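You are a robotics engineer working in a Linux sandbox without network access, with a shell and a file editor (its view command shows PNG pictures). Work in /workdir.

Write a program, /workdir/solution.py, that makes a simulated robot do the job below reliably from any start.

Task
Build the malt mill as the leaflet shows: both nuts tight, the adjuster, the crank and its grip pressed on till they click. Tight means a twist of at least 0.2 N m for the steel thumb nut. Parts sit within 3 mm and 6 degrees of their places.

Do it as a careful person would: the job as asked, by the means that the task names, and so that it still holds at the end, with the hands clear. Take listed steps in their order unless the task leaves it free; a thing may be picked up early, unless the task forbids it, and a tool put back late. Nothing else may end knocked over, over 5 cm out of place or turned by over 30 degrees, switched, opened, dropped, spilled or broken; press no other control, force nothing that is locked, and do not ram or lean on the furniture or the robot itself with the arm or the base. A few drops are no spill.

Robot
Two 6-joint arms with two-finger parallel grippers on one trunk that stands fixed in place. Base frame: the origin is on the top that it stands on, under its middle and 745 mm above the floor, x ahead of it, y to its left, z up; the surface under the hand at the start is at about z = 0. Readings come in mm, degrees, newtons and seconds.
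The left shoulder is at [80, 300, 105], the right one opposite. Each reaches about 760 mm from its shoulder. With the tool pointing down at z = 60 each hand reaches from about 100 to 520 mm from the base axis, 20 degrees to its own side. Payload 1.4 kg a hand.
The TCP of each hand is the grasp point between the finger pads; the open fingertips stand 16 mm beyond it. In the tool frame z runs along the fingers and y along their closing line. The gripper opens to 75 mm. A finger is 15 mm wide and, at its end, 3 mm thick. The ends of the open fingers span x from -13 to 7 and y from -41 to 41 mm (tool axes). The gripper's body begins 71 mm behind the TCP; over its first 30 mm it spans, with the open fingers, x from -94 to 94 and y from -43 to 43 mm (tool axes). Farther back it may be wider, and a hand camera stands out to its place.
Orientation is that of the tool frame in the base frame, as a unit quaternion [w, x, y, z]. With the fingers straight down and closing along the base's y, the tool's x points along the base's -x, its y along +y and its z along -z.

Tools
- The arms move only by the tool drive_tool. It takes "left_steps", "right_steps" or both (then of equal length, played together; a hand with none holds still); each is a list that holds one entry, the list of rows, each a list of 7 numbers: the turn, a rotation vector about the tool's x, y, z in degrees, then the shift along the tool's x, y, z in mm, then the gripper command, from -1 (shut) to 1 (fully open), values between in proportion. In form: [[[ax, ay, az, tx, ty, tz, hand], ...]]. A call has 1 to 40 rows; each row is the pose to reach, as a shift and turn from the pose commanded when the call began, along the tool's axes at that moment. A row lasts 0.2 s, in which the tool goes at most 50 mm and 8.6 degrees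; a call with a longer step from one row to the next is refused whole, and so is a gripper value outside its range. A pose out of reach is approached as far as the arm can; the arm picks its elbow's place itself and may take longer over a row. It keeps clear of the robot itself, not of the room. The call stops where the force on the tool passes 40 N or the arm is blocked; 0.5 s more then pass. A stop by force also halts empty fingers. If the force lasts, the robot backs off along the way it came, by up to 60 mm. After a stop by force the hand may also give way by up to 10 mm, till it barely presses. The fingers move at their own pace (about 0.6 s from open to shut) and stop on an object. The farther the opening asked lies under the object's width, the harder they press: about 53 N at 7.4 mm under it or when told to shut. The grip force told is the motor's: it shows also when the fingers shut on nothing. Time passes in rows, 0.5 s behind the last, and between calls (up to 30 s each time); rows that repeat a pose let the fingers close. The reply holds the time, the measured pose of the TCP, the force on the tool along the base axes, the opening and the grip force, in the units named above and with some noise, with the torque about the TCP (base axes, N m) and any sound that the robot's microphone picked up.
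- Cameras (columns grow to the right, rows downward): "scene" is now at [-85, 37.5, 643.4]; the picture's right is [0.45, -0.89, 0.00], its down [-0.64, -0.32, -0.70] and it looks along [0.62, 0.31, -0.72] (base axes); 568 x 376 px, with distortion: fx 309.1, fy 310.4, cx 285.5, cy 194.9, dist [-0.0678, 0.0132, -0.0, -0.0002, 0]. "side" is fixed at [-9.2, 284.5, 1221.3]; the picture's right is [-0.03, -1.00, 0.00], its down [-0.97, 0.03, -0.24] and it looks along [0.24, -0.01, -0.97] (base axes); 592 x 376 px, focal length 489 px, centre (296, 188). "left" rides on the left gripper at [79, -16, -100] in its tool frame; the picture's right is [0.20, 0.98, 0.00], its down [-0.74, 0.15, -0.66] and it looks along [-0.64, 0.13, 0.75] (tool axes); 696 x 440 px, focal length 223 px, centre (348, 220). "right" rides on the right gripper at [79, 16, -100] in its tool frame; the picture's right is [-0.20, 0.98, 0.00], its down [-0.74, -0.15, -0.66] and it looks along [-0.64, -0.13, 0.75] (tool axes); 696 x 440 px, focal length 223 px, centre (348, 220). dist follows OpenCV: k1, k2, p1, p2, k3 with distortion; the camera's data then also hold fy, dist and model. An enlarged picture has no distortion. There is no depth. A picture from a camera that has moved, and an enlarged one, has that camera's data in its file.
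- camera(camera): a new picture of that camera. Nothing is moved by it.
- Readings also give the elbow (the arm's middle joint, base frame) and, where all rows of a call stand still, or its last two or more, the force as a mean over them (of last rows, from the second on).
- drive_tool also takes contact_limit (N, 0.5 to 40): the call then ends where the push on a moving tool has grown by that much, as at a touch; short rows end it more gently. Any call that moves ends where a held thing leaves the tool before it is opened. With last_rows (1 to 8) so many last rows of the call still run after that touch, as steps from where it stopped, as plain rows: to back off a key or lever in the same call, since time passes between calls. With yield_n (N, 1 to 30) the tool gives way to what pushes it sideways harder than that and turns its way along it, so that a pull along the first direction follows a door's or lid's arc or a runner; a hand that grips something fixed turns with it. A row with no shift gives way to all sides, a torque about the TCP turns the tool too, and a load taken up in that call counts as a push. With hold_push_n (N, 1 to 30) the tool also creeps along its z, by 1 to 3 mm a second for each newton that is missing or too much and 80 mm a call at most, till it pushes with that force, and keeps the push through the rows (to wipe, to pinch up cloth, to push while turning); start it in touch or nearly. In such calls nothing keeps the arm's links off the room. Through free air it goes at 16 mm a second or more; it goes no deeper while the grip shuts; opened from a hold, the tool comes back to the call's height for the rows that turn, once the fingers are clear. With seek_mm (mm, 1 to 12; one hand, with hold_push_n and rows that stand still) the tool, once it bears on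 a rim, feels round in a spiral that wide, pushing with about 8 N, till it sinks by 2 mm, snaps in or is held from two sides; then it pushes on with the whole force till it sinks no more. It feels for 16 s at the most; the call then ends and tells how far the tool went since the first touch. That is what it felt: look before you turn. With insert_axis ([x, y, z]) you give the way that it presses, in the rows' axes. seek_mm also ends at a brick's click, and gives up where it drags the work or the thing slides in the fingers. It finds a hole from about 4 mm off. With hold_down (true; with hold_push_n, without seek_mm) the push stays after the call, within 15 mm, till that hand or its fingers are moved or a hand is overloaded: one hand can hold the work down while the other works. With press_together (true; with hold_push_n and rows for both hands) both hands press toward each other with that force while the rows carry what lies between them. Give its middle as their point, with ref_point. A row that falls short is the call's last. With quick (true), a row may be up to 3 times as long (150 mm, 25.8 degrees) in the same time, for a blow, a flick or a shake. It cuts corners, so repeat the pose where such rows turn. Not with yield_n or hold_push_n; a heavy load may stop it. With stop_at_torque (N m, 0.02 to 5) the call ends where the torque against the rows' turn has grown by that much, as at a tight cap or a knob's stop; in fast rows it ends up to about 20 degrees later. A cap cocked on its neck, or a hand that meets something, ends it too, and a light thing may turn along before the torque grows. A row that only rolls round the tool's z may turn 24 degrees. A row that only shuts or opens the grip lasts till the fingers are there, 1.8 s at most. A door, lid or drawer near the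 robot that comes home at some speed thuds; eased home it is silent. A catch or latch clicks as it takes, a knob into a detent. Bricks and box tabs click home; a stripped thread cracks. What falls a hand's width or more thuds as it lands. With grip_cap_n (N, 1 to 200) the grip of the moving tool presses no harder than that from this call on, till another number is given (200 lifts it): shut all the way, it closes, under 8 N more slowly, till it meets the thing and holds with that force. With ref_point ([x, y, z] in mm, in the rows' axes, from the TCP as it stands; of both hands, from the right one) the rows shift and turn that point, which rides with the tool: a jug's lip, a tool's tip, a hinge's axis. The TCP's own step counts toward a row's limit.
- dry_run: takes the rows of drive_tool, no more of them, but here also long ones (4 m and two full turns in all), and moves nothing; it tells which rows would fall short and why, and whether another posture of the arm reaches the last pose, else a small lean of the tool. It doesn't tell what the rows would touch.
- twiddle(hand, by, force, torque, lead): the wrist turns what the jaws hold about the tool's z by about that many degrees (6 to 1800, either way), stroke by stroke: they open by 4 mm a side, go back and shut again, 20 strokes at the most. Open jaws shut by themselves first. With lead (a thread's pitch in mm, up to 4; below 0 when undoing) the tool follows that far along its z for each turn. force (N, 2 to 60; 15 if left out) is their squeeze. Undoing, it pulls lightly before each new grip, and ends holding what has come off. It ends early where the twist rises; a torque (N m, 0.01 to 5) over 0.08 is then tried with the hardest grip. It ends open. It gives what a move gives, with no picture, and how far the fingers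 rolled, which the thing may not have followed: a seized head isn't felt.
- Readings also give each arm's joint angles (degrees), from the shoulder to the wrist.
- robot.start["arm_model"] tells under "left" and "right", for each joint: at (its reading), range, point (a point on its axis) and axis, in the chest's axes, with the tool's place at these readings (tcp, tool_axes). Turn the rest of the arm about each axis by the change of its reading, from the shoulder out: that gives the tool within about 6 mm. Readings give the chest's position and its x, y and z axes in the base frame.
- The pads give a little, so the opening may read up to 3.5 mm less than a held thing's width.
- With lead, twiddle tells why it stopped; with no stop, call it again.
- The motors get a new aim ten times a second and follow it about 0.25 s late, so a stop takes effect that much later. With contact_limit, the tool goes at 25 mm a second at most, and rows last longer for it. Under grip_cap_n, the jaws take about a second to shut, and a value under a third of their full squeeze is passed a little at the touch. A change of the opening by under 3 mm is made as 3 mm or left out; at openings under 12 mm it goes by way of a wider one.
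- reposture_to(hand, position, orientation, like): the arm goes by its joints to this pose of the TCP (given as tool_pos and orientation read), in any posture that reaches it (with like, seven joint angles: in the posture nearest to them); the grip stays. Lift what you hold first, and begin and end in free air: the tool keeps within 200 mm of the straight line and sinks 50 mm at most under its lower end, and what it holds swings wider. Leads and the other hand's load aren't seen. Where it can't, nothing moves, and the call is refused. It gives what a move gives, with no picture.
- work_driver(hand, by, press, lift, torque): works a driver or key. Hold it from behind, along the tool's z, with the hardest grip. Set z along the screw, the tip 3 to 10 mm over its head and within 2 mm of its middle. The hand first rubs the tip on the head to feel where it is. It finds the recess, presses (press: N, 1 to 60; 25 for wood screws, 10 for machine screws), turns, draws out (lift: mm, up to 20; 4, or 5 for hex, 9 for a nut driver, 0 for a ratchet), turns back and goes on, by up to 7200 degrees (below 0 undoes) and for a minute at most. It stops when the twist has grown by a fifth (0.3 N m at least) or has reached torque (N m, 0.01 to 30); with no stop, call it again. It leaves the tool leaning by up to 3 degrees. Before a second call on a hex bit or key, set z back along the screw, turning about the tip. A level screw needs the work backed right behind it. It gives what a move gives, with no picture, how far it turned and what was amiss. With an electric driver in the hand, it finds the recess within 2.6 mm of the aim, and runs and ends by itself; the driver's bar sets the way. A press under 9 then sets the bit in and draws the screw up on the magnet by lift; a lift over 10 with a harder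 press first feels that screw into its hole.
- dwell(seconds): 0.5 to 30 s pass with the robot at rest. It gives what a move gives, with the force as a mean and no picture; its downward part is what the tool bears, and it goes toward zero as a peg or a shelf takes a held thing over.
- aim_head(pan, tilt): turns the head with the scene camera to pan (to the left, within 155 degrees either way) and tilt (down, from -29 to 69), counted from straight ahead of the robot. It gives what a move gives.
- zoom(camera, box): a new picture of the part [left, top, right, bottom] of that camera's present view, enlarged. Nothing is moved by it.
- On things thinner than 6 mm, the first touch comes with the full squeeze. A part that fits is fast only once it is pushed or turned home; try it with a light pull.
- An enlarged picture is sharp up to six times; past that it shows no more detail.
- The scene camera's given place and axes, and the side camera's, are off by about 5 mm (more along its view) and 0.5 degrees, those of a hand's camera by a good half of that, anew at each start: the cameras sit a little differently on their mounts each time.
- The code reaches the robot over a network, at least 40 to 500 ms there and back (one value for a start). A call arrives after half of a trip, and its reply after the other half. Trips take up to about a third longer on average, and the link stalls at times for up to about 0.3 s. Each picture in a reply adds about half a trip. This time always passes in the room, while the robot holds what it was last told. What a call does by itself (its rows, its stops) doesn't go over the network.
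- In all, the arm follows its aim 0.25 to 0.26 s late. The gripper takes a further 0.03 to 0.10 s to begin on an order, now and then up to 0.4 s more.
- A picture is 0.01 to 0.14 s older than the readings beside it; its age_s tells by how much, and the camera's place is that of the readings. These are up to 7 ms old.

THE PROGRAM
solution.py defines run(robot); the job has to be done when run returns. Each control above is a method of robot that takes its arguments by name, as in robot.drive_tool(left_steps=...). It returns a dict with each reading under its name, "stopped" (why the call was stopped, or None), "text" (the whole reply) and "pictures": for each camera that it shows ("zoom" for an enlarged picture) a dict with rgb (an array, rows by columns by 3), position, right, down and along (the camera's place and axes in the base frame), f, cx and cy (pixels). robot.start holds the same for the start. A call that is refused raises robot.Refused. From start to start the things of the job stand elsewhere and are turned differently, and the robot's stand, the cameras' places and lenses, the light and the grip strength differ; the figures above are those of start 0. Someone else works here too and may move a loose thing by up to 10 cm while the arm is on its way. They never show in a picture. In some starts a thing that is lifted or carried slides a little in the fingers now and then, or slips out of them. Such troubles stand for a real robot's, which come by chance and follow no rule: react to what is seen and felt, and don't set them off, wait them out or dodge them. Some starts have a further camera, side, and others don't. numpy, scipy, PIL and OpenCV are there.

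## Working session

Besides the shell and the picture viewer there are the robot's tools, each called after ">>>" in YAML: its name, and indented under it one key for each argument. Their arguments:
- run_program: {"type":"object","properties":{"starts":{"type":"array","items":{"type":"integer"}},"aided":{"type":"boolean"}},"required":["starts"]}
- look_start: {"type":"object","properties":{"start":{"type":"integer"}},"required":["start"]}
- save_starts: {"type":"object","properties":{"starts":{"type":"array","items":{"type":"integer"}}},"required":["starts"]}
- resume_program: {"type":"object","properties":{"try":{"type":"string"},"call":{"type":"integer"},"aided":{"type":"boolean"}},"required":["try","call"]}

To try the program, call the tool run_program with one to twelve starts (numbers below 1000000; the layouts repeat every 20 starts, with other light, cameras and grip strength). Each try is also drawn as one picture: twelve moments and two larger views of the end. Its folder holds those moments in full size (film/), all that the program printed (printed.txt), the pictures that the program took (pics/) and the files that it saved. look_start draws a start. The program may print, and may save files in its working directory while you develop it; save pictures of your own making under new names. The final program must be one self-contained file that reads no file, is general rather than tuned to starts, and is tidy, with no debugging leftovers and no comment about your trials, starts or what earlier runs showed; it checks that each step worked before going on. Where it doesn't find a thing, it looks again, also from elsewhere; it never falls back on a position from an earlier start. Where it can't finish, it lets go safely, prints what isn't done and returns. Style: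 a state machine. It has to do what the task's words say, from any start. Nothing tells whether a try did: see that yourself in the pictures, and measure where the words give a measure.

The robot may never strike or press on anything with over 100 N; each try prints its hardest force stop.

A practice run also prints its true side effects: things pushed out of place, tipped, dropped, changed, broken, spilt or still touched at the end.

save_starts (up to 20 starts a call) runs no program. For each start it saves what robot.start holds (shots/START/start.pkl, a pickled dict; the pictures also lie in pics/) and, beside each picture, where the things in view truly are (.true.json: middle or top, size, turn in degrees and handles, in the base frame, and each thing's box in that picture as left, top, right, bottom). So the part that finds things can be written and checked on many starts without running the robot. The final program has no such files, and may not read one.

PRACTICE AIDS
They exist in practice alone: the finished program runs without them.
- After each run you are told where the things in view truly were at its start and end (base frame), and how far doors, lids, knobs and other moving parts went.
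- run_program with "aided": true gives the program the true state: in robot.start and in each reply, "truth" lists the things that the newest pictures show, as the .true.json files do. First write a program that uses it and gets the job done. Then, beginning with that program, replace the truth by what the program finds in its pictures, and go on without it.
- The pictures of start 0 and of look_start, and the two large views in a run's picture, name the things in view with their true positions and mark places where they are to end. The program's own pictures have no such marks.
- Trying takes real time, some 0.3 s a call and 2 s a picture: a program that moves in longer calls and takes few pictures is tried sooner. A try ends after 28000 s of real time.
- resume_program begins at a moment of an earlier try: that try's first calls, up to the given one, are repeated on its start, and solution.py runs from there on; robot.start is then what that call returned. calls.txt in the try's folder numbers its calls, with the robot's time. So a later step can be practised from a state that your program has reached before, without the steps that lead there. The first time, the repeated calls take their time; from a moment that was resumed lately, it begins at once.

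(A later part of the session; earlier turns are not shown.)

```bash
cd /workdir; cat src/g_room.py src/h_arm.py src/i_eye.py
```

```text
# ---------------------------------------------------------------- keeping clear of things

def finger_balls():
    """Balls (x, y, z, radius) that fill a finger whose inner face is y = 0."""
    balls = []
    for z in (14.5, 10, 5, -1, -8, -16, -25, -35, -47, -60):
        radius = np.interp(-z, [-14.5, 0, 20, 35, 50], [1.5, 2.8, 5, 8, 13])
        back = np.interp(-z, [-16, 0, 20, 35, 60], [-6, -18, -32, -55, -95]) + radius
        count = int((7.5 - radius - back) / max(4.5, 1.5 * radius)) + 2
        balls += [(x, radius, z, radius) for x in np.linspace(back, 7.5 - radius, count)]
    return np.array(balls)


FINGER_BALLS = finger_balls()
HAND_BALLS = np.array(
    [(x, y, -81, 13) for x in np.linspace(-86, -2, 6) for y in np.linspace(-34, 34, 5)]
    + [(-44, 0, -105, 35), (-44, 0, -130, 35), (-86, 0, -103, 24), (-44, 0, -166, 46), (87, -17, -110, 22)]
    + [(*point, 12) for point in np.linspace((-5, -2, -127), (70, -15, -109), 6)])
FOREARM_BALLS = np.array([(245, 0, 60, 50), (195, 0, 60, 40), (145, 0, 60, 40), (95, 0, 60, 40), (0, 0, 0, 55)])
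SHOULDER = Shape().lathe([(44, -105), (44, -45), (62, -45), (62, 0)]).box((0, 0, -98), (80, 204, 14))
UPPER_LINK = Shape().lathe([(46, -30), (46, UPPER_ARM)])
FAR = 40.0


def balls_around(shape):
    """Balls (x, y, z, radius) that roughly fill a shape."""
    balls = []
    for solid in shape.solids:
        radius = max(solid.half[0] if solid.is_round else solid.half.min(), 4)
        spans = np.maximum(solid.half - radius / 2, 0) * [not solid.is_round, not solid.is_round, 1]
        offsets = np.stack(grid(*[np.linspace(-span, span, int(2 * span / max(radius, 12)) + 1 + (span > 4))
                                  if span > 4 else [0] for span in spans]), 1)
        balls += [(*point, 1.15 * radius) for point in solid.centre + offsets]
    return np.array(balls)


class Room:
    """The things that the arm and what it holds must keep clear of."""

    def __init__(self):
        self.calibration, self.things, self.held = Calibration(), [], None
        self.random = np.random.default_rng(0)

    def balls(self, joints, opening, held):
        """The centres of the balls around the hand, its load and the forearm in each posture, and their radii."""
        shoulder, elbow, _, _, tool = [self.calibration.foot @ frame for frame in link_frames(joints)]
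        finger = FINGER_BALLS + [0, opening / 2, 0, 0]
        hand = [finger, finger * [1, -1, 1, 1], HAND_BALLS]
        if held:
            load = balls_around(held.kind.shape)
            hand.append(np.c_[apply(held.frame, load[:, :3]), load[:, 3]])
        hand = np.concatenate(hand)
        centres = np.concatenate([apply(tool, hand[:, :3]), apply(elbow, FOREARM_BALLS[:, :3])], 1)
        return centres, np.r_[hand[:, 3], FOREARM_BALLS[:, 3]], shoulder

    def gaps(self, joints, opening, held=None, things=None):
        """The least gap to the table, to the arm itself and to each thing, for each posture."""
        centres, radii, shoulder = self.balls(joints, opening, held)
        hand, hand_radii = centres[:, :-len(FOREARM_BALLS)], radii[:-len(FOREARM_BALLS)]
        gaps = [(centres[..., 2] - radii).min(1)]
        for shape, local in ((SHOULDER, hand - ARM_FOOT), (UPPER_LINK, apply(inverse(shoulder), hand))):
            gaps.append((shape.distance(local) - hand_radii).min(1))
        lowest, highest = (centres - radii[:, None]).min(1) - FAR, (centres + radii[:, None]).max(1) + FAR
        for thing in self.things if things is None else things:
            corners, gap = thing.corners(), np.full(len(joints), FAR)
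            near = np.all((lowest < corners.max(0)) & (highest > corners.min(0)), 1)
            if near.any():
                gap[near] = (thing.kind.shape.distance(apply(inverse(thing.frame), centres[near])) - radii).min(1)
            gaps.append(gap)
        return np.minimum(np.stack(gaps, 1), FAR)

    def clearance(self, joints, opening):
        return self.gaps(joints, opening, self.held).min(1)

    def way_out(self, tool, opening):
        """The postures along the best straight way from a tight pose of the tool into free space."""
        ways = [UP] + list(unit(apply(spins(45), [1, 0, 1]))) + list(unit(apply(spins(45), [1, 0, 0.2])))
        if not self.held:
            ways = [backing_way(tool), -tool[:3, 2]] + [unit(way - tool[:3, 1] * (way @ tool[:3, 1])) for way in ways]
        options, steps = [], np.arange(0, 121, 4.0)
        for rank, way in enumerate(ways):
            path = self.calibration.solve(shift(np.outer(steps, way)) @ tool)
            path = path[:max(np.argmin(np.r_[joint_room(path - self.calibration.errors[0]), -1] > 0), 1)]
            gaps = self.gaps(path, opening, self.held)
            closer = np.cumsum(np.maximum(np.minimum(gaps[0], 3) - gaps, 0).sum(1))
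            costs = 5 * closer + 2 * np.maximum(14 - gaps.min(1), 0) + 0.1 * np.abs(steps[:len(path)] - 32) + min(rank, 2)
            options.append((costs.min(), path[:costs.argmin() + 1]))
        path = min(options, key=lambda option: option[0])[1]
        return np.concatenate([path[:1], path])

    def route(self, start, goal, opening, margin=10.0):
        """A fine chain of postures from start to goal, and the clearance along it."""
        ends = self.clearance(np.array([start, goal]), opening)
        nodes, blocked, checked = np.array([start, goal]), set(), {}
        for attempt in range(7):
            marks = landmarks(nodes)
            cost = length(marks[:, None] - marks[None]).max(-1) + 25
            for _ in range(60):
                for a, b in blocked:
                    cost[a, b] = cost[b, a] = np.inf
                before = dijkstra(cost, indices=0, return_predecessors=True)[1]
                if before[1] < 0:
                    break
                chain = [1]
                while chain[0]:
                    chain.insert(0, before[chain[0]])
                for a, b in zip(chain, chain[1:]):
                    if (a, b) not in checked:
                        path = np.linspace(nodes[a], nodes[b], int(cost[a, b] / 9) + 2)
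                        away = length(landmarks(path)[:, None] - marks[None, :2]).max(-1)
                        checked[a, b] = path, self.clearance(path, opening)
                        if np.any(checked[a, b][1] < np.minimum((ends - 1 + 0.15 * away).min(1), margin)):
                            blocked.add((a, b))
                            break
                else:
                    legs = [checked[pair] for pair in zip(chain, chain[1:])]
                    return tuple(np.concatenate(part) for part in zip(*legs))
            nodes = np.concatenate([nodes, self.waypoints(start, goal, opening, margin, 1 + attempt / 2)])
        raise Trouble("no free way for the arm")

    def waypoints(self, start, goal, opening, margin, width):
        """Free postures above and around the straight way."""
        share = np.clip(self.random.uniform(-0.6, 1.6, (60, 1)), 0, 1)
        raised = self.random.uniform(0, 1, (60, 1)) * [0, -22, -14, 8, 0, 0] * width ** 0.5
        joints = start + share * (goal - start) + raised + self.random.normal(0, 1, (60, 6)) * [3, 3, 4, 8, 6, 8] * width
        joints = np.clip(joints, WORK_MIN + 5, WORK_MAX - 5)
        return joints[self.clearance(joints, opening) > 1.5 * margin][:25]


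def landmarks(joints):
    """Points that tell how far the hand moves between postures."""
    return apply(forward(joints), [[0, 0, 40], [87, -17, -110], [-95, 0, -80], [-44, 0, -200]])


# ---------------------------------------------------------------- moving the arm

OPEN, SHUT = 75.0, 0.0


class Arm:
    """Drives the left arm by its true joint angles, making up for its give under a load."""

    def __init__(self, robot, room):
        self.robot, self.room, self.reply = robot, room, robot.start
        self.aim = self.reading = read_joints(robot.start)
        self.bias, self.ways = np.zeros(6), np.zeros(6)
        self.jaws, self.load, self.clicks = OPEN, Load(), 0
        self.target = self.joints

    @property
    def stance(self):
        return Stance(self.reading - BACKLASH * self.ways, sum(joint_torques(self.reading, self.load)))

    @property
    def joints(self):
        return self.room.calibration.joints(self.stance)

    @property
    def tool(self):
        return self.room.calibration.tool(self.joints)

    @property
    def width(self):
        return self.reply["left_grip_width"]

    @property
    def push(self):
        """The upward force on the tool."""
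        return self.reply["left_wrist_force"][2]

    def take(self, reply):
        self.reply, self.reading = reply, read_joints(reply)
        self.clicks += "click" in reply["text"]

    def reset(self):
        """Gives the robot a known aim at the place where the arm stands."""
        self.aim = np.clip(self.reading - MOTOR_GIVE * joint_torques(self.reading, self.load)[1],
                           JOINT_MIN + 1, JOINT_MAX - 1)
        tool = forward(self.aim)
        orientation = np.roll(Rotation.from_matrix(tool[:3, :3]).as_quat(), 1)
        self.take(self.robot.reposture_to(hand="left", position=tool[:3, 3].tolist(), orientation=orientation.tolist()))
        self.target = self.joints

    def send(self, commands, jaws):
        """Plays motor commands, one or more rows for each."""
        rows, last = [], self.aim
        for command, opening in zip(np.clip(commands, JOINT_MIN + 0.3, JOINT_MAX - 0.3), jaws):
            step = to_twist(inverse(forward(last)) @ forward(command))
            count = int(max(length(step[:3]) / 7.5, length(step[3:]) / 45)) + 1
            rows += [(joints, opening) for joints in np.linspace(last, command, count + 1)[1:]]
            last = command
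        for first in range(0, len(rows), 40):
            back = inverse(forward(self.aim))
            steps = [[*to_twist(back @ forward(joints)).tolist(), 2 * float(opening) / OPEN - 1]
                     for joints, opening in rows[first:first + 40]]
            self.take(self.robot.drive_tool(left_steps=[steps]))
            self.aim, self.jaws = rows[first + len(steps) - 1]
            if self.reply["stopped"]:
                self.aim, self.target = self.reading, self.joints
                raise Trouble(self.reply["stopped"])

    def play(self, path, load=None, jaws=None):
        """Goes through the postures, one for each row, while the load changes evenly to the given one."""
        path, load = np.atleast_2d(path), load or self.load
        if np.isnan(path).any():
            raise Trouble("out of reach")
        for step in np.diff(path, axis=0, prepend=[self.target]):
            self.ways = np.clip(self.ways + 5 * step, -1, 1)
        share = np.linspace(0, 1, len(path) + 1)[1:, None]
        commands = ((1 - share) * self.room.calibration.command(path, self.load)
                    + share * self.room.calibration.command(path, load))
        self.target, self.load = path[-1], load
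        self.send(commands + self.bias, np.broadcast_to(self.jaws if jaws is None else jaws, len(path)))

    def glide(self, path, clearance, fastest=45.0, **changes):
        """Follows a fine chain of postures, the slower the less room there is and the nearer its ends are."""
        steps = length(np.diff(landmarks(path), axis=0)).max(1) + 1e-6
        done = np.cumsum(steps) - steps / 2
        pace = np.minimum(4 + 0.8 * np.maximum(clearance, 0)[1:], 3 + 0.6 * np.minimum(done, steps.sum() - done))
        time = np.r_[0, np.cumsum(steps / np.minimum(pace, fastest))]
        times = np.r_[np.linspace(0, time[-1], int(time[-1]) + 2)[1:], time[-1]]
        self.play(np.stack([np.interp(times, time, angles) for angles in path.T], 1), **changes)

    def travel(self, goal, jaws=None):
        """Goes to a posture by a way that is clear of all things."""
        self.bias = np.zeros(6)
        self.glide(*self.room.route(self.target, goal, max(self.width, jaws or 0)), jaws=jaws)

    def line(self, tool, count):
        """The postures along the straight line from the present target to a pose of the tool."""
        start = self.room.calibration.tool(self.target)
        twist = offset_from(tool, start)
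        path = self.room.calibration.solve(np.array([nudge(start, twist * share) for share in np.linspace(0, 1, count)]))
        if np.isnan(path).any():
            raise Trouble("out of reach")
        return path

    def slide(self, tool, fastest=12.0, **changes):
        """Goes straight to a pose of the tool."""
        self.glide(self.line(tool, 20), np.full(20, FAR), fastest, **changes)

    def lag(self, point=(0, 0, 0)):
        """How far a point of the tool lies off its target."""
        return apply(self.tool - self.room.calibration.tool(self.target), point)

    def settle(self, point=(0, 0, 0)):
        """Works off what is left between the target and the place that a point of the tool has got to."""
        for gain in (0.8, 0.5, 0.4):
            if length(self.lag(point)) < 0.5 / gain ** 0.5:
                break
            self.bias += gain * (self.target - self.joints)
            self.play([self.target] * 2)

    def set_jaws(self, opening, load=None):
        self.play([self.target] * 3, load, opening)


# ---------------------------------------------------------------- taking pictures

def take_view(arm, points):
    """An enlarged picture of the hand's camera that takes in the points."""
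    calibration = arm.room.calibration
    local = apply(inverse(arm.tool @ calibration.mount), points)
    pixels = np.clip(local[:, :2] / np.maximum(local[:, 2:], 20) * FOCAL + PICTURE / 2, 0, PICTURE)
    half = PICTURE / 2 * np.clip((np.ptp(pixels, axis=0) / PICTURE).max(), 1 / 6, 1)
    middle = np.clip((pixels.min(0) + pixels.max(0)) / 2, half, PICTURE - half)
    box = np.round(np.r_[middle - half, middle + half]).astype(int).tolist()
    picture = arm.robot.zoom(camera="left", box=box)["pictures"]["zoom"]
    axes = Rotation.from_matrix(np.c_[picture["right"], picture["down"], picture["along"]]).as_matrix()
    arm.reading = backward(pose(axes @ CAMERA_MOUNT[:3, :3].T, arm.reply["left_tool_pos"]))
    return View(picture, arm.stance, arm.width).place(calibration)


def share_in_view(calibration, tools, points, opening):
    """The share of the points that the camera has in its picture, past the gripper, in each pose of the tool."""
    in_tool = apply(inverse(tools), points)
    local = apply(inverse(calibration.mount), in_tool)
    inside = np.all(np.abs(local[..., :2]) * FOCAL < local[..., 2:] * (PICTURE / 2 - 6), -1)
    hidden = gripper_hides(in_tool.reshape(-1, 3), calibration.mount[:3, 3], opening).reshape(inside.shape)
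    return (inside & ~hidden).mean(1)


def viewpoints(room, points, distances, tilts, opening, count=3000):
    """Free postures in which the camera sees the points, and the direction from them to the camera in each."""
    def draw(low, high):
        return room.random.uniform(low, high, count)

    sight = (shift(points.mean(0)) @ turn(2, draw(0, 360)) @ turn(1, draw(*tilts))
             @ shift(np.outer(draw(*distances), UP)) @ turn(0, 180) @ turn(2, draw(0, 360)))
    tools = sight @ turn(0, draw(-32, 15)) @ turn(1, draw(-42, 42)) @ inverse(room.calibration.mount)
    joints = room.calibration.solve(tools)
    usable = np.flatnonzero(joint_room(joints) > 7)
    if len(usable):
        seen = share_in_view(room.calibration, tools[usable], points, opening)
        usable = usable[seen >= min(np.quantile(seen, 0.7), 0.95)][:300]
        usable = usable[room.clearance(joints[usable], opening) > 15]
    return joints[usable], -sight[usable, :3, 2]


def patch(middle, reach):
    """Points that cover a level disc around the middle."""
    return middle + np.concatenate([apply(spins(30), [reach, 0, 0]), apply(spins(60), [reach / 2, 0, 0])])


def effort(joints, start):
    """How far the hand has to go from the start to each posture."""
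    return length(landmarks(joints) - landmarks(start)).max(-1) + 0.5 * np.abs(joints - start).max(-1)


def around(point, reach):
    """The corners of a cube around the point."""
    return point + reach * np.stack(grid(*[(-1, 1)] * 3), 1)
```

```bash
cd /workdir; cat src/j_find.py src/k_plan.py
```

```text
# ---------------------------------------------------------------- calibrating on the mill's base

def level(place):
    """The pose of the base that stands on the mat at x, y and a heading."""
    return shift([*place[:2], MAT_TOP + MILL_FLOOR]) @ turn(2, place[2])


def laid_flat(view, image, corner, cell, counts):
    """A view's image laid onto the level plane of the corner, with its columns along x and its rows along y."""
    lens = np.array([[view.focal, 0, view.centre[0]], [0, view.focal, view.centre[1]], [0, 0, 1]])
    to_pixels = lens @ view.camera[:3, :3].T @ np.c_[[cell, 0, 0], [0, cell, 0], corner - view.camera[:3, 3]]
    return cv2.warpPerspective(image, to_pixels, tuple(map(int, counts)), borderValue=[np.nan] * 3,
                               flags=cv2.INTER_LINEAR | cv2.WARP_INVERSE_MAP)


def spot_base(view, middle):
    """The pose of the base, found from its red plate, or None."""
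    corner = np.r_[middle[:2] - 300, MAT_TOP + MILL_FLOOR]
    red, green, blue = np.moveaxis(np.nan_to_num(laid_flat(view, view.smooth, corner, 2, (300, 300))), -1, 0)
    mask = (red > 1.12 * green + 8) & (green - blue < 0.45 * (red - green))
    mask = cv2.morphologyEx(mask.astype(np.uint8), cv2.MORPH_OPEN, np.ones((3, 3)))
    fits = []
    for contour in cv2.findContours(mask, cv2.RETR_EXTERNAL, cv2.CHAIN_APPROX_NONE)[0]:
        centre, sides, angle = cv2.minAreaRect(contour)
        if 50 < max(sides) < 110 and 18 < min(sides) < 45:
            angle = (angle + 90 * (sides[1] > sides[0])) % 180
            guess = level([*corner[:2] + 2 * np.array(centre), angle])
            fits.append(sight_base(view, guess, 18))
    best = max(fits, key=lambda fit: fit.support, default=None)
    return best.frame if best and best.support > 0.45 else None


def sight_base(view, guess, reach):
    """Fits the base to one picture, in which it may lie off the guess by the reach."""
    frame = best_of(BASE.shape, displaced(guess, reach, 3, (-4, -2, 0, 2, 4)), [view], 3)[0]
    frame = refine(BASE.shape, frame, [view], [2, 2, 4, 15, 15, 15], (5, 3.5, 2)).frame
    frame = best_of(BASE.shape, tipped(frame, 7, 0.7), [view], 1.5)[0]
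    return refine(BASE.shape, frame, [view], [4, 4, 4, 15, 15, 15], (2, 1.2, 0.8, 0.5, 0.3))


def calibrate(sightings):
    """The calibration and the pose of the base that best explain the sightings: (stance, base as the camera saw it)."""
    stances, seen = zip(*sightings)
    stance = Stance(np.array([s.joints for s in stances]), np.array([s.torques for s in stances]))
    count = len(Calibration.SPREAD)

    def bases(calibration):
        return calibration.tool(calibration.joints(stance)) @ calibration.mount @ np.array(seen)

    def misses(unknowns):
        found, base = bases(Calibration.from_deviations(unknowns[:count])), level(unknowns[count:])
        turns = Rotation.from_matrix(found[:, :3, :3] @ base[:3, :3].T).as_rotvec(degrees=True)
        errors = np.c_[turns / 0.1, (found[:, :3, 3] - base[:3, 3]) / 0.4].ravel()
        return np.r_[unknowns[:count], errors / (1 + (errors / 3) ** 2) ** 0.25]

    first = bases(Calibration())[0]
    unknowns = least_squares(misses, np.r_[np.zeros(count), first[:2, 3], heading(first[:3, 0])], method="lm").x
    return Calibration.from_deviations(unknowns[:count]), level(unknowns[count:])


# ---------------------------------------------------------------- finding the loose parts

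CELL = 2.0


@dataclass
class Find:
    thing: Thing
    score: float  # above 0.5 for a true part, and seldom else


class Sweep:
    """The edges that several views show together on level planes over an area, apart from those of some things."""

    def __init__(self, views, low, high, ignored):
        self.views, self.low, self.spectra = views, np.array(low[:2]), {}
        self.counts = np.array([fft.next_fast_len(int(span / CELL)) for span in np.subtract(high, low)[:2]])
        self.images = []
        for view in views:
            shown = view.behind(ignored).shows(view.table_points(4), 0).reshape(-1, len(np.arange(2, view.size[0], 4)))
            shown = cv2.resize(shown.astype(np.float32), tuple(map(int, view.size))) > 0.9
            self.images.append(np.where(shown[..., None], view.smooth, np.nan))

    def spectrum(self, height):
        if height not in self.spectra:
            edges, weights = np.zeros(self.counts[::-1], np.complex64), np.full(self.counts[::-1], 0.01)
            for view, image in zip(self.views, self.images):
                nadir, above = (view.camera[:2, 3] - self.low) / CELL, (view.camera[2, 3] - height) / CELL
                first, last = [np.clip(nadir + side * above, 0, self.counts).astype(int) for side in (-1, 1)]
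                if np.all(last - first > 4):
                    flat = laid_flat(view, image, np.r_[self.low + (first - 0.25) * CELL, height], CELL / 2,
                                     2 * (last - first))
                    seen = edge_field(cv2.resize(flat, None, fx=0.5, fy=0.5), 2 + view.grain)
                    window = np.s_[first[1]:last[1], first[0]:last[0]]
                    rows, columns = np.ogrid[window]
                    slant = ((columns - nadir[0]) ** 2 + (rows - nadir[1]) ** 2) / above ** 2
                    weight = np.isfinite(seen) / (1 + slant) ** 6
                    edges[window] += np.nan_to_num(seen) * weight
                    weights[window] += weight
            self.spectra[height] = fft.fft2((edges / weights).astype(np.complex64))
        return self.spectra[height]

    def hunches(self, kind):
        """The poses in which the part, as seen from above, fits the edges best."""
        found, floors = [], np.array([0, MAT_TOP, 2 * MAT_TOP + 2])
        for turns in kind.lies:
            points, ways, height = from_above(kind, turns)
            spectra = np.array([self.spectrum(4 * round((floor + height) / 4)) for floor in floors])
            best, best_yaw = np.zeros((2, *spectra.shape), np.float32)
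            for yaw in [0] if kind.is_round and turns[1] % 180 == 0 else np.arange(0, 360, 650 / kind.shape.size):
                rotation, template = turn(2, yaw)[:2, :2], np.zeros(spectra.shape[1:], np.complex64)
                columns, rows = np.round(points @ rotation.T / CELL).astype(int).T
                np.add.at(template, (rows, columns), -doubled(ways @ rotation.T) / (len(points) + 15))
                scores = fft.ifft2(spectra * fft.fft2(template).conj()).real
                best_yaw[scores > best] = yaw
                np.maximum(best, scores, out=best)
            for peak in map(tuple, np.argwhere((best == ndimage.maximum_filter(best, (5, 9, 9))) & (best > 0.2))):
                place = shift([*self.low + CELL * np.array(peak[:0:-1]), floors[peak[0]]]) @ turn(2, best_yaw[peak])
                found.append(Find(Thing(kind, place @ kind.resting(turns)), best[peak]))
        return [find.thing for find in sorted(found, key=lambda find: -find.score)]


def from_above(kind, turns):
    """The edges that show a resting part from above, as points and directions, and their usual height."""
    frame = kind.resting(turns)
    eye = apply(inverse(frame), 320 * UP)
    points, ways = kind.shape.edges(eye, 1.5)
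    clear = ~kind.shape.hides(points, eye, -0.05)
    points, ways = apply(frame, points[clear]), ways[clear] @ frame[:3, :3].T
    height = np.median(points[:, 2])
    plain = (np.abs(points[:, 2] - height) < 20) & (np.abs(ways[:, 2]) < 0.8)
    return points[plain, :2], unit(ways[plain, :2]), height


def views_of(thing, views, others, count=4):
    """The views that show most of the thing, and largest."""
    middle, points = thing.middle(), thing.skin()[::7]
    views = [view for view in views if np.all(np.abs(view.project(middle) / view.size - 0.5) < 0.5)]
    worth = np.array([view.shows(points).mean() ** 4 / view.mm_per_pixel(middle) for view in views])
    best = np.argsort(-worth)[:count]
    return [views[index].among(others, thing) for index in best if worth[index] > 0.2 * worth.max()]


def off_colour(thing, views):
    """How unlike its kind the thing is coloured in the views; up to 2 is usual."""
    starts, colours = zip(*thing.kind.colours)
    samples, misses = [view.colours(thing) for view in views], []
    for index, colour in enumerate(colours):
        patches = [seen[np.digitize(heights, starts[1:]) == index] for heights, seen in samples]
        medians = [np.median(seen, 0) for seen in patches if len(seen) > 3]
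        if medians:
            red, green, blue = np.log(np.add(medians, 4) / np.add(colour, 4)).T
            misses.append(length(np.median([(red - green) / 0.08, (blue - green) / 0.11, green / 0.35], 1)))
    return misses[0] + 0.5 * max(misses[-1] - 2.5, 0) * (len(misses) > 1) if misses else 9.0


def home_in(thing, views, supports, tolerances=(2.0, 1.2, 0.8, 0.5)):
    """Fits a resting part that lies within some mm and degrees of its guessed pose."""
    kind, middle = thing.kind, thing.kind.shape.corners.mean(0)
    shape, frame = Shape().add(kind.shape, -middle), thing.frame @ shift(middle)
    lean = 5 if abs(frame[2, 2]) < 0.9 or not kind.is_round else 1
    frame = best_of(shape, np.concatenate([displaced(shift(height * UP) @ frame, 4.5, 1.5, (-3, 0, 3))
                                           for height in ((-4, -2, 0) if lean > 1 else (0,))]), views, 2)[0]
    if lean > 1:
        frame = best_of(shape, tipped(frame, 16, 2), views, 2)[0]
    fit = refine(shape, frame, views, [lean, lean, 5, 3, 3, 1.5], tolerances)
    thing = Thing(kind, fit.frame @ shift(-middle))
    edges = fit.support + 0.5 * best_of(shape, fit.frame[None], views, 1)[1]
    return Find(thing, edges - 0.15 * max(off_colour(thing, views) - 2, 0)
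                - np.clip(0.04 * (abs(thing.gap(supports)) - 2), 0, 0.25))


def twins(thing):
    """The thing end for end, about its main body, if that makes a difference."""
    kind, band = thing.kind, thing.kind.bands[0]
    if kind.reversible or kind is PLATE:
        return []
    middle = (0, 0, (band.low + band.high) / 2) if kind.is_round else (CRANK_ARM / 2, 0, 28)
    return [Thing(kind, thing.frame @ shift(middle) @ turn(axis, 180) @ shift(np.negative(middle)))
            for axis in ((0,) if kind.is_round else (0, 1, 2))]


def finds_of(kind, count, sweep, known):
    """Follows up the best hunches for a kind, but none that is explained already."""
    finds, taken, tries = [], [thing for thing in known if thing.kind in PARTS], 8 + 3 * count
    for hunch in sweep.hunches(kind)[:200]:
        thing = hunch.dropped(known)
        if any(other.distance(thing.middle()) < 0 for other in taken) or abs(thing.middle() - hunch.middle())[2] > 18:
            continue
        views = views_of(thing, sweep.views, known)
        if views and off_colour(thing, views) < 4.5:
            found = [home_in(thing, views, known)]
            if found[0].score > 0.3:
                found += [home_in(twin.dropped(known), views, known) for twin in twins(found[0].thing)]
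            finds.append(max(found, key=lambda find: find.score))
            taken += [finds[-1].thing] * (finds[-1].score > 0.85).item()
            if len(finds) >= tries or sum(find.score > 0.95 for find in finds) > count:
                break
    return finds


def find_parts(wanted, sweep, known):
    """The parts of the wanted kinds (a list, with repeats) that the sweep shows, apart from the known things."""
    finds, parts = [], []
    for kind in dict.fromkeys(wanted):
        finds += finds_of(kind, wanted.count(kind), sweep, known)
    for find in sorted(finds, key=lambda find: -find.score):
        thing = find.thing
        if (find.score > 0.42 and sum(part.thing.kind is thing.kind for part in parts) < wanted.count(thing.kind)
                and not any(map(thing.overlaps, known + [part.thing for part in parts]))):
            parts.append(find)
    find_parts.all = finds
    return parts


# ---------------------------------------------------------------- choosing grasps

FINGER_FACE = np.array([[1, 0, 6.5], [0, 1, 16], [-0.85, 0.53, 13.9], [0, -1, 14]])  # a x + b z <= c
PAD_POINTS = np.array([[0, 0, 13], [-0.5, 0, 10], [-1.5, 0, 6], [-3, 0, 0]])


@dataclass
class Grasp:
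    frame: np.ndarray  # the tool in the part's frame
    width: float
    flaw: float


@cache
def grasps_of(kind):
    """The grasps that hold a part, each with a figure for how poorly."""
    grasps = []
    for band in kind.bands:
        heights = np.linspace(band.low + 2, band.high - 2, int(np.sqrt(band.high - band.low)) + 2)
        height, tilt, point, side = grid(heights, np.arange(-180, 180, 10), range(len(PAD_POINTS)),
                                         [0] if kind.is_round else [0, 180])
        frames = turn(2, side) @ shift(np.outer(height, UP)) @ turn(1, 180 + tilt) @ shift(-PAD_POINTS[point])
        along = np.arange(band.low + 0.25, band.high, 0.5)
        touch = np.all(apply(inverse(frames), np.outer(along, UP))[..., ::2] @ FINGER_FACE[:, :2].T < FINGER_FACE[:, 2], -1)
        chord = touch.sum(1) / 2 + 0.1
        lever = length(apply(band.frame, np.outer(touch @ along / (2 * chord), UP)) - kind.centre)
        flaws = 25 / chord + kind.weight * lever / chord / 3 + 0.15 * np.maximum(PAD_POINTS[point, 2] - 6, 0) + band.flaw
        frames, finger = band.frame @ frames, FINGER_BALLS + [0, band.width / 2 + 0.5, 0, 0]
        balls = np.concatenate([finger, finger * [1, -1, 1, 1], HAND_BALLS + [0, 0, 0, 3]])
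        free = np.all(kind.shape.distance(apply(frames, balls[:, :3])) > balls[:, 3], 1)
        grasps += [Grasp(frames[i], band.width, flaws[i]) for i in np.flatnonzero(free & (chord > 4.5))]
    return grasps


@dataclass
class Spot:
    """Where a part is taken or left: poses that are all as good, its way up from there, and how hard it is pressed.

    Near the top of its way the part may lean (a rotation vector), so that the wrist reaches that high.
    """
    frames: np.ndarray
    rise: float
    push: float = 0.0
    lean: np.ndarray = field(default_factory=lambda: np.zeros(3))

    def lift(self, height):
        """The move that takes the part this far up its way."""
        origin = self.frames[0, :3, 3]
        share = np.clip(1 - (self.rise - height) / 28, 0, 1)
        return from_twist(np.r_[share * self.lean, origin + height * UP]) @ shift(-origin)


def alike(thing, step=12):
    """The poses in which a part is the same as in its own."""
    kind, frames = thing.kind, thing.frame[None]
    if kind.reversible:
        frames = np.concatenate([frames, frames @ shift(kind.centre) @ turn(0, 180) @ shift(np.negative(kind.centre))])
    turns = spins(step if kind.is_round else 180 if kind is PLATE else 360)
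    return (frames[:, None] @ turns).reshape(-1, 4, 4)


def backing_way(tools):
    """The way in which open fingers leave a part: between upwards and backwards, but not sideways."""
    across = tools[..., :3, 1]
    return unit(unit(UP - across * across[..., 2:]) - tools[..., :3, 2])


def strain(calibration, tools, push=0.0):
    """The posture for each pose of the tool, and how awkward it is; infinite where the joints do not get there."""
    joints = calibration.solve(tools)
    room = joint_room(joints - calibration.errors[0])
    if push:
        room[room > 0] = np.minimum(room[room > 0], joint_room(calibration.command(joints[room > 0], Load(push * UP))))
    return joints, np.where(room > 2, 12 / np.maximum(room, 2), np.inf)


def hardships(room, spot, grasps, others, slack):
    """For each grasp, how hard it is at its best on the spot, and the part's pose for that."""
    tools = spot.frames[None] @ np.array([grasp.frame for grasp in grasps])[:, None]
    stages = [tools, shift(25 * backing_way(tools)) @ tools]
    stages += [spot.lift(height) @ tools for height in np.arange(spot.rise, 10, -20)]
    postures, costs = zip(*[strain(room.calibration, stage, spot.push * (stage is tools)) for stage in stages])
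    costs, widths = np.max(costs, 0), np.array([grasp.width for grasp in grasps])
    costs[apply(tools, HAND_BALLS[::4, :3])[..., 2].min(-1) < 12] = np.inf
    worst = np.zeros(costs.shape)
    for joints in postures:
        for width in set(widths):
            rows, columns = np.nonzero(np.isfinite(costs + worst) & (widths == width)[:, None])
            for first in range(0, len(rows), 500):
                some = rows[first:first + 500], columns[first:first + 500]
                gaps = room.gaps(joints[some], width + 2 * slack, things=others).min(1)
                worst[some] = np.maximum(worst[some], np.where(gaps > 0.8, 10 / (np.abs(gaps) + 1), np.inf))
    costs += worst + (spot.push > 15) * 0.3 * length(np.array([grasp.frame[:2, 3] for grasp in grasps]))[:, None]
    return costs.min(1), spot.frames[costs.argmin(1)]


@dataclass
class Plan:
    """How a part is moved: the grasp, how far the fingers stand off it when open, and its poses before and after."""
    cost: float
    grasp: Grasp
    slack: float
    source: np.ndarray
    target: np.ndarray
    spot: Spot


def free_place(room, bench, part):
    """The place on the mat with most room around it, well within the arm's reach."""
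    x, y = grid(np.arange(-100, 81, 20), np.arange(-300, 301, 20))
    places = apply(bench.frame, np.c_[x, y, np.full(len(x), MAT_TOP)])
    spaces = [thing.distance(places + 5 * UP) for thing in room.things if thing not in (part, bench)]
    spaces += [length(places - apply(bench.frame, fixture)) - 30 for fixture in (*STANDS, CRANK_REST, (100, 0, MAT_TOP))]
    worth = np.minimum(np.min(spaces, 0), 130) - 0.3 * np.abs(length((places - ARM_FOOT)[:, :2]) - 330)
    return places[worth.argmax()]


def plan_move(room, bench, part, goal):
    """The first move on a part's easiest way to its goal, which may lead over the mat to grasp it anew."""
    kind, others, place = part.kind, [thing for thing in room.things if thing is not part], free_place(room, bench, part)
    grasps, plans = grasps_of(kind), []
    flaws = np.array([grasp.flaw for grasp in grasps])
    spots = [Spot(alike(part), 25), goal] + [
        Spot(alike(Thing(kind, shift(place + UP) @ turn(2, yaw) @ kind.resting(turns)), 90), 25)
        for turns in kind.stages for yaw in range(0, 360, 30)]
    for slack in (5, 2.5):
        table = []
        for count in (2, len(spots)):
            table += [hardships(room, spot, grasps, others, slack) for spot in spots[len(table):count]]
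            costs = np.array([cost for cost, _ in table])
            moves = costs[:, None] + costs[None] + flaws + 10 / slack
            totals, before = dijkstra(moves.min(-1) + 5 + 2 * kind.weight, indices=1, return_predecessors=True)
            if np.isfinite(totals[0]):
                best, after = moves[0, before[0]].argmin(), before[0]
                plans.append(Plan(totals[0], grasps[best], slack, table[0][1][best], table[after][1][best], spots[after]))
                if totals[0] - 2 * kind.weight < (25 if count == 2 else 55):
                    return plans[-1]
    if not plans:
        raise Trouble(f"no grasp for the {kind.name}")
    return min(plans, key=lambda plan: plan.cost)


def goal_of(step, base):
    """The spot where the hand leaves the part of a step."""
    seat = Thing(step.kind, base.frame @ shift(np.add(step.seat, step.drop * UP)))
    outward = unit((seat.middle() - ARM_FOOT) * [1, 1, 0])
    return Spot(alike(seat), step.entry - step.drop + 5, step.push, step.lean * np.cross(outward, UP))
```

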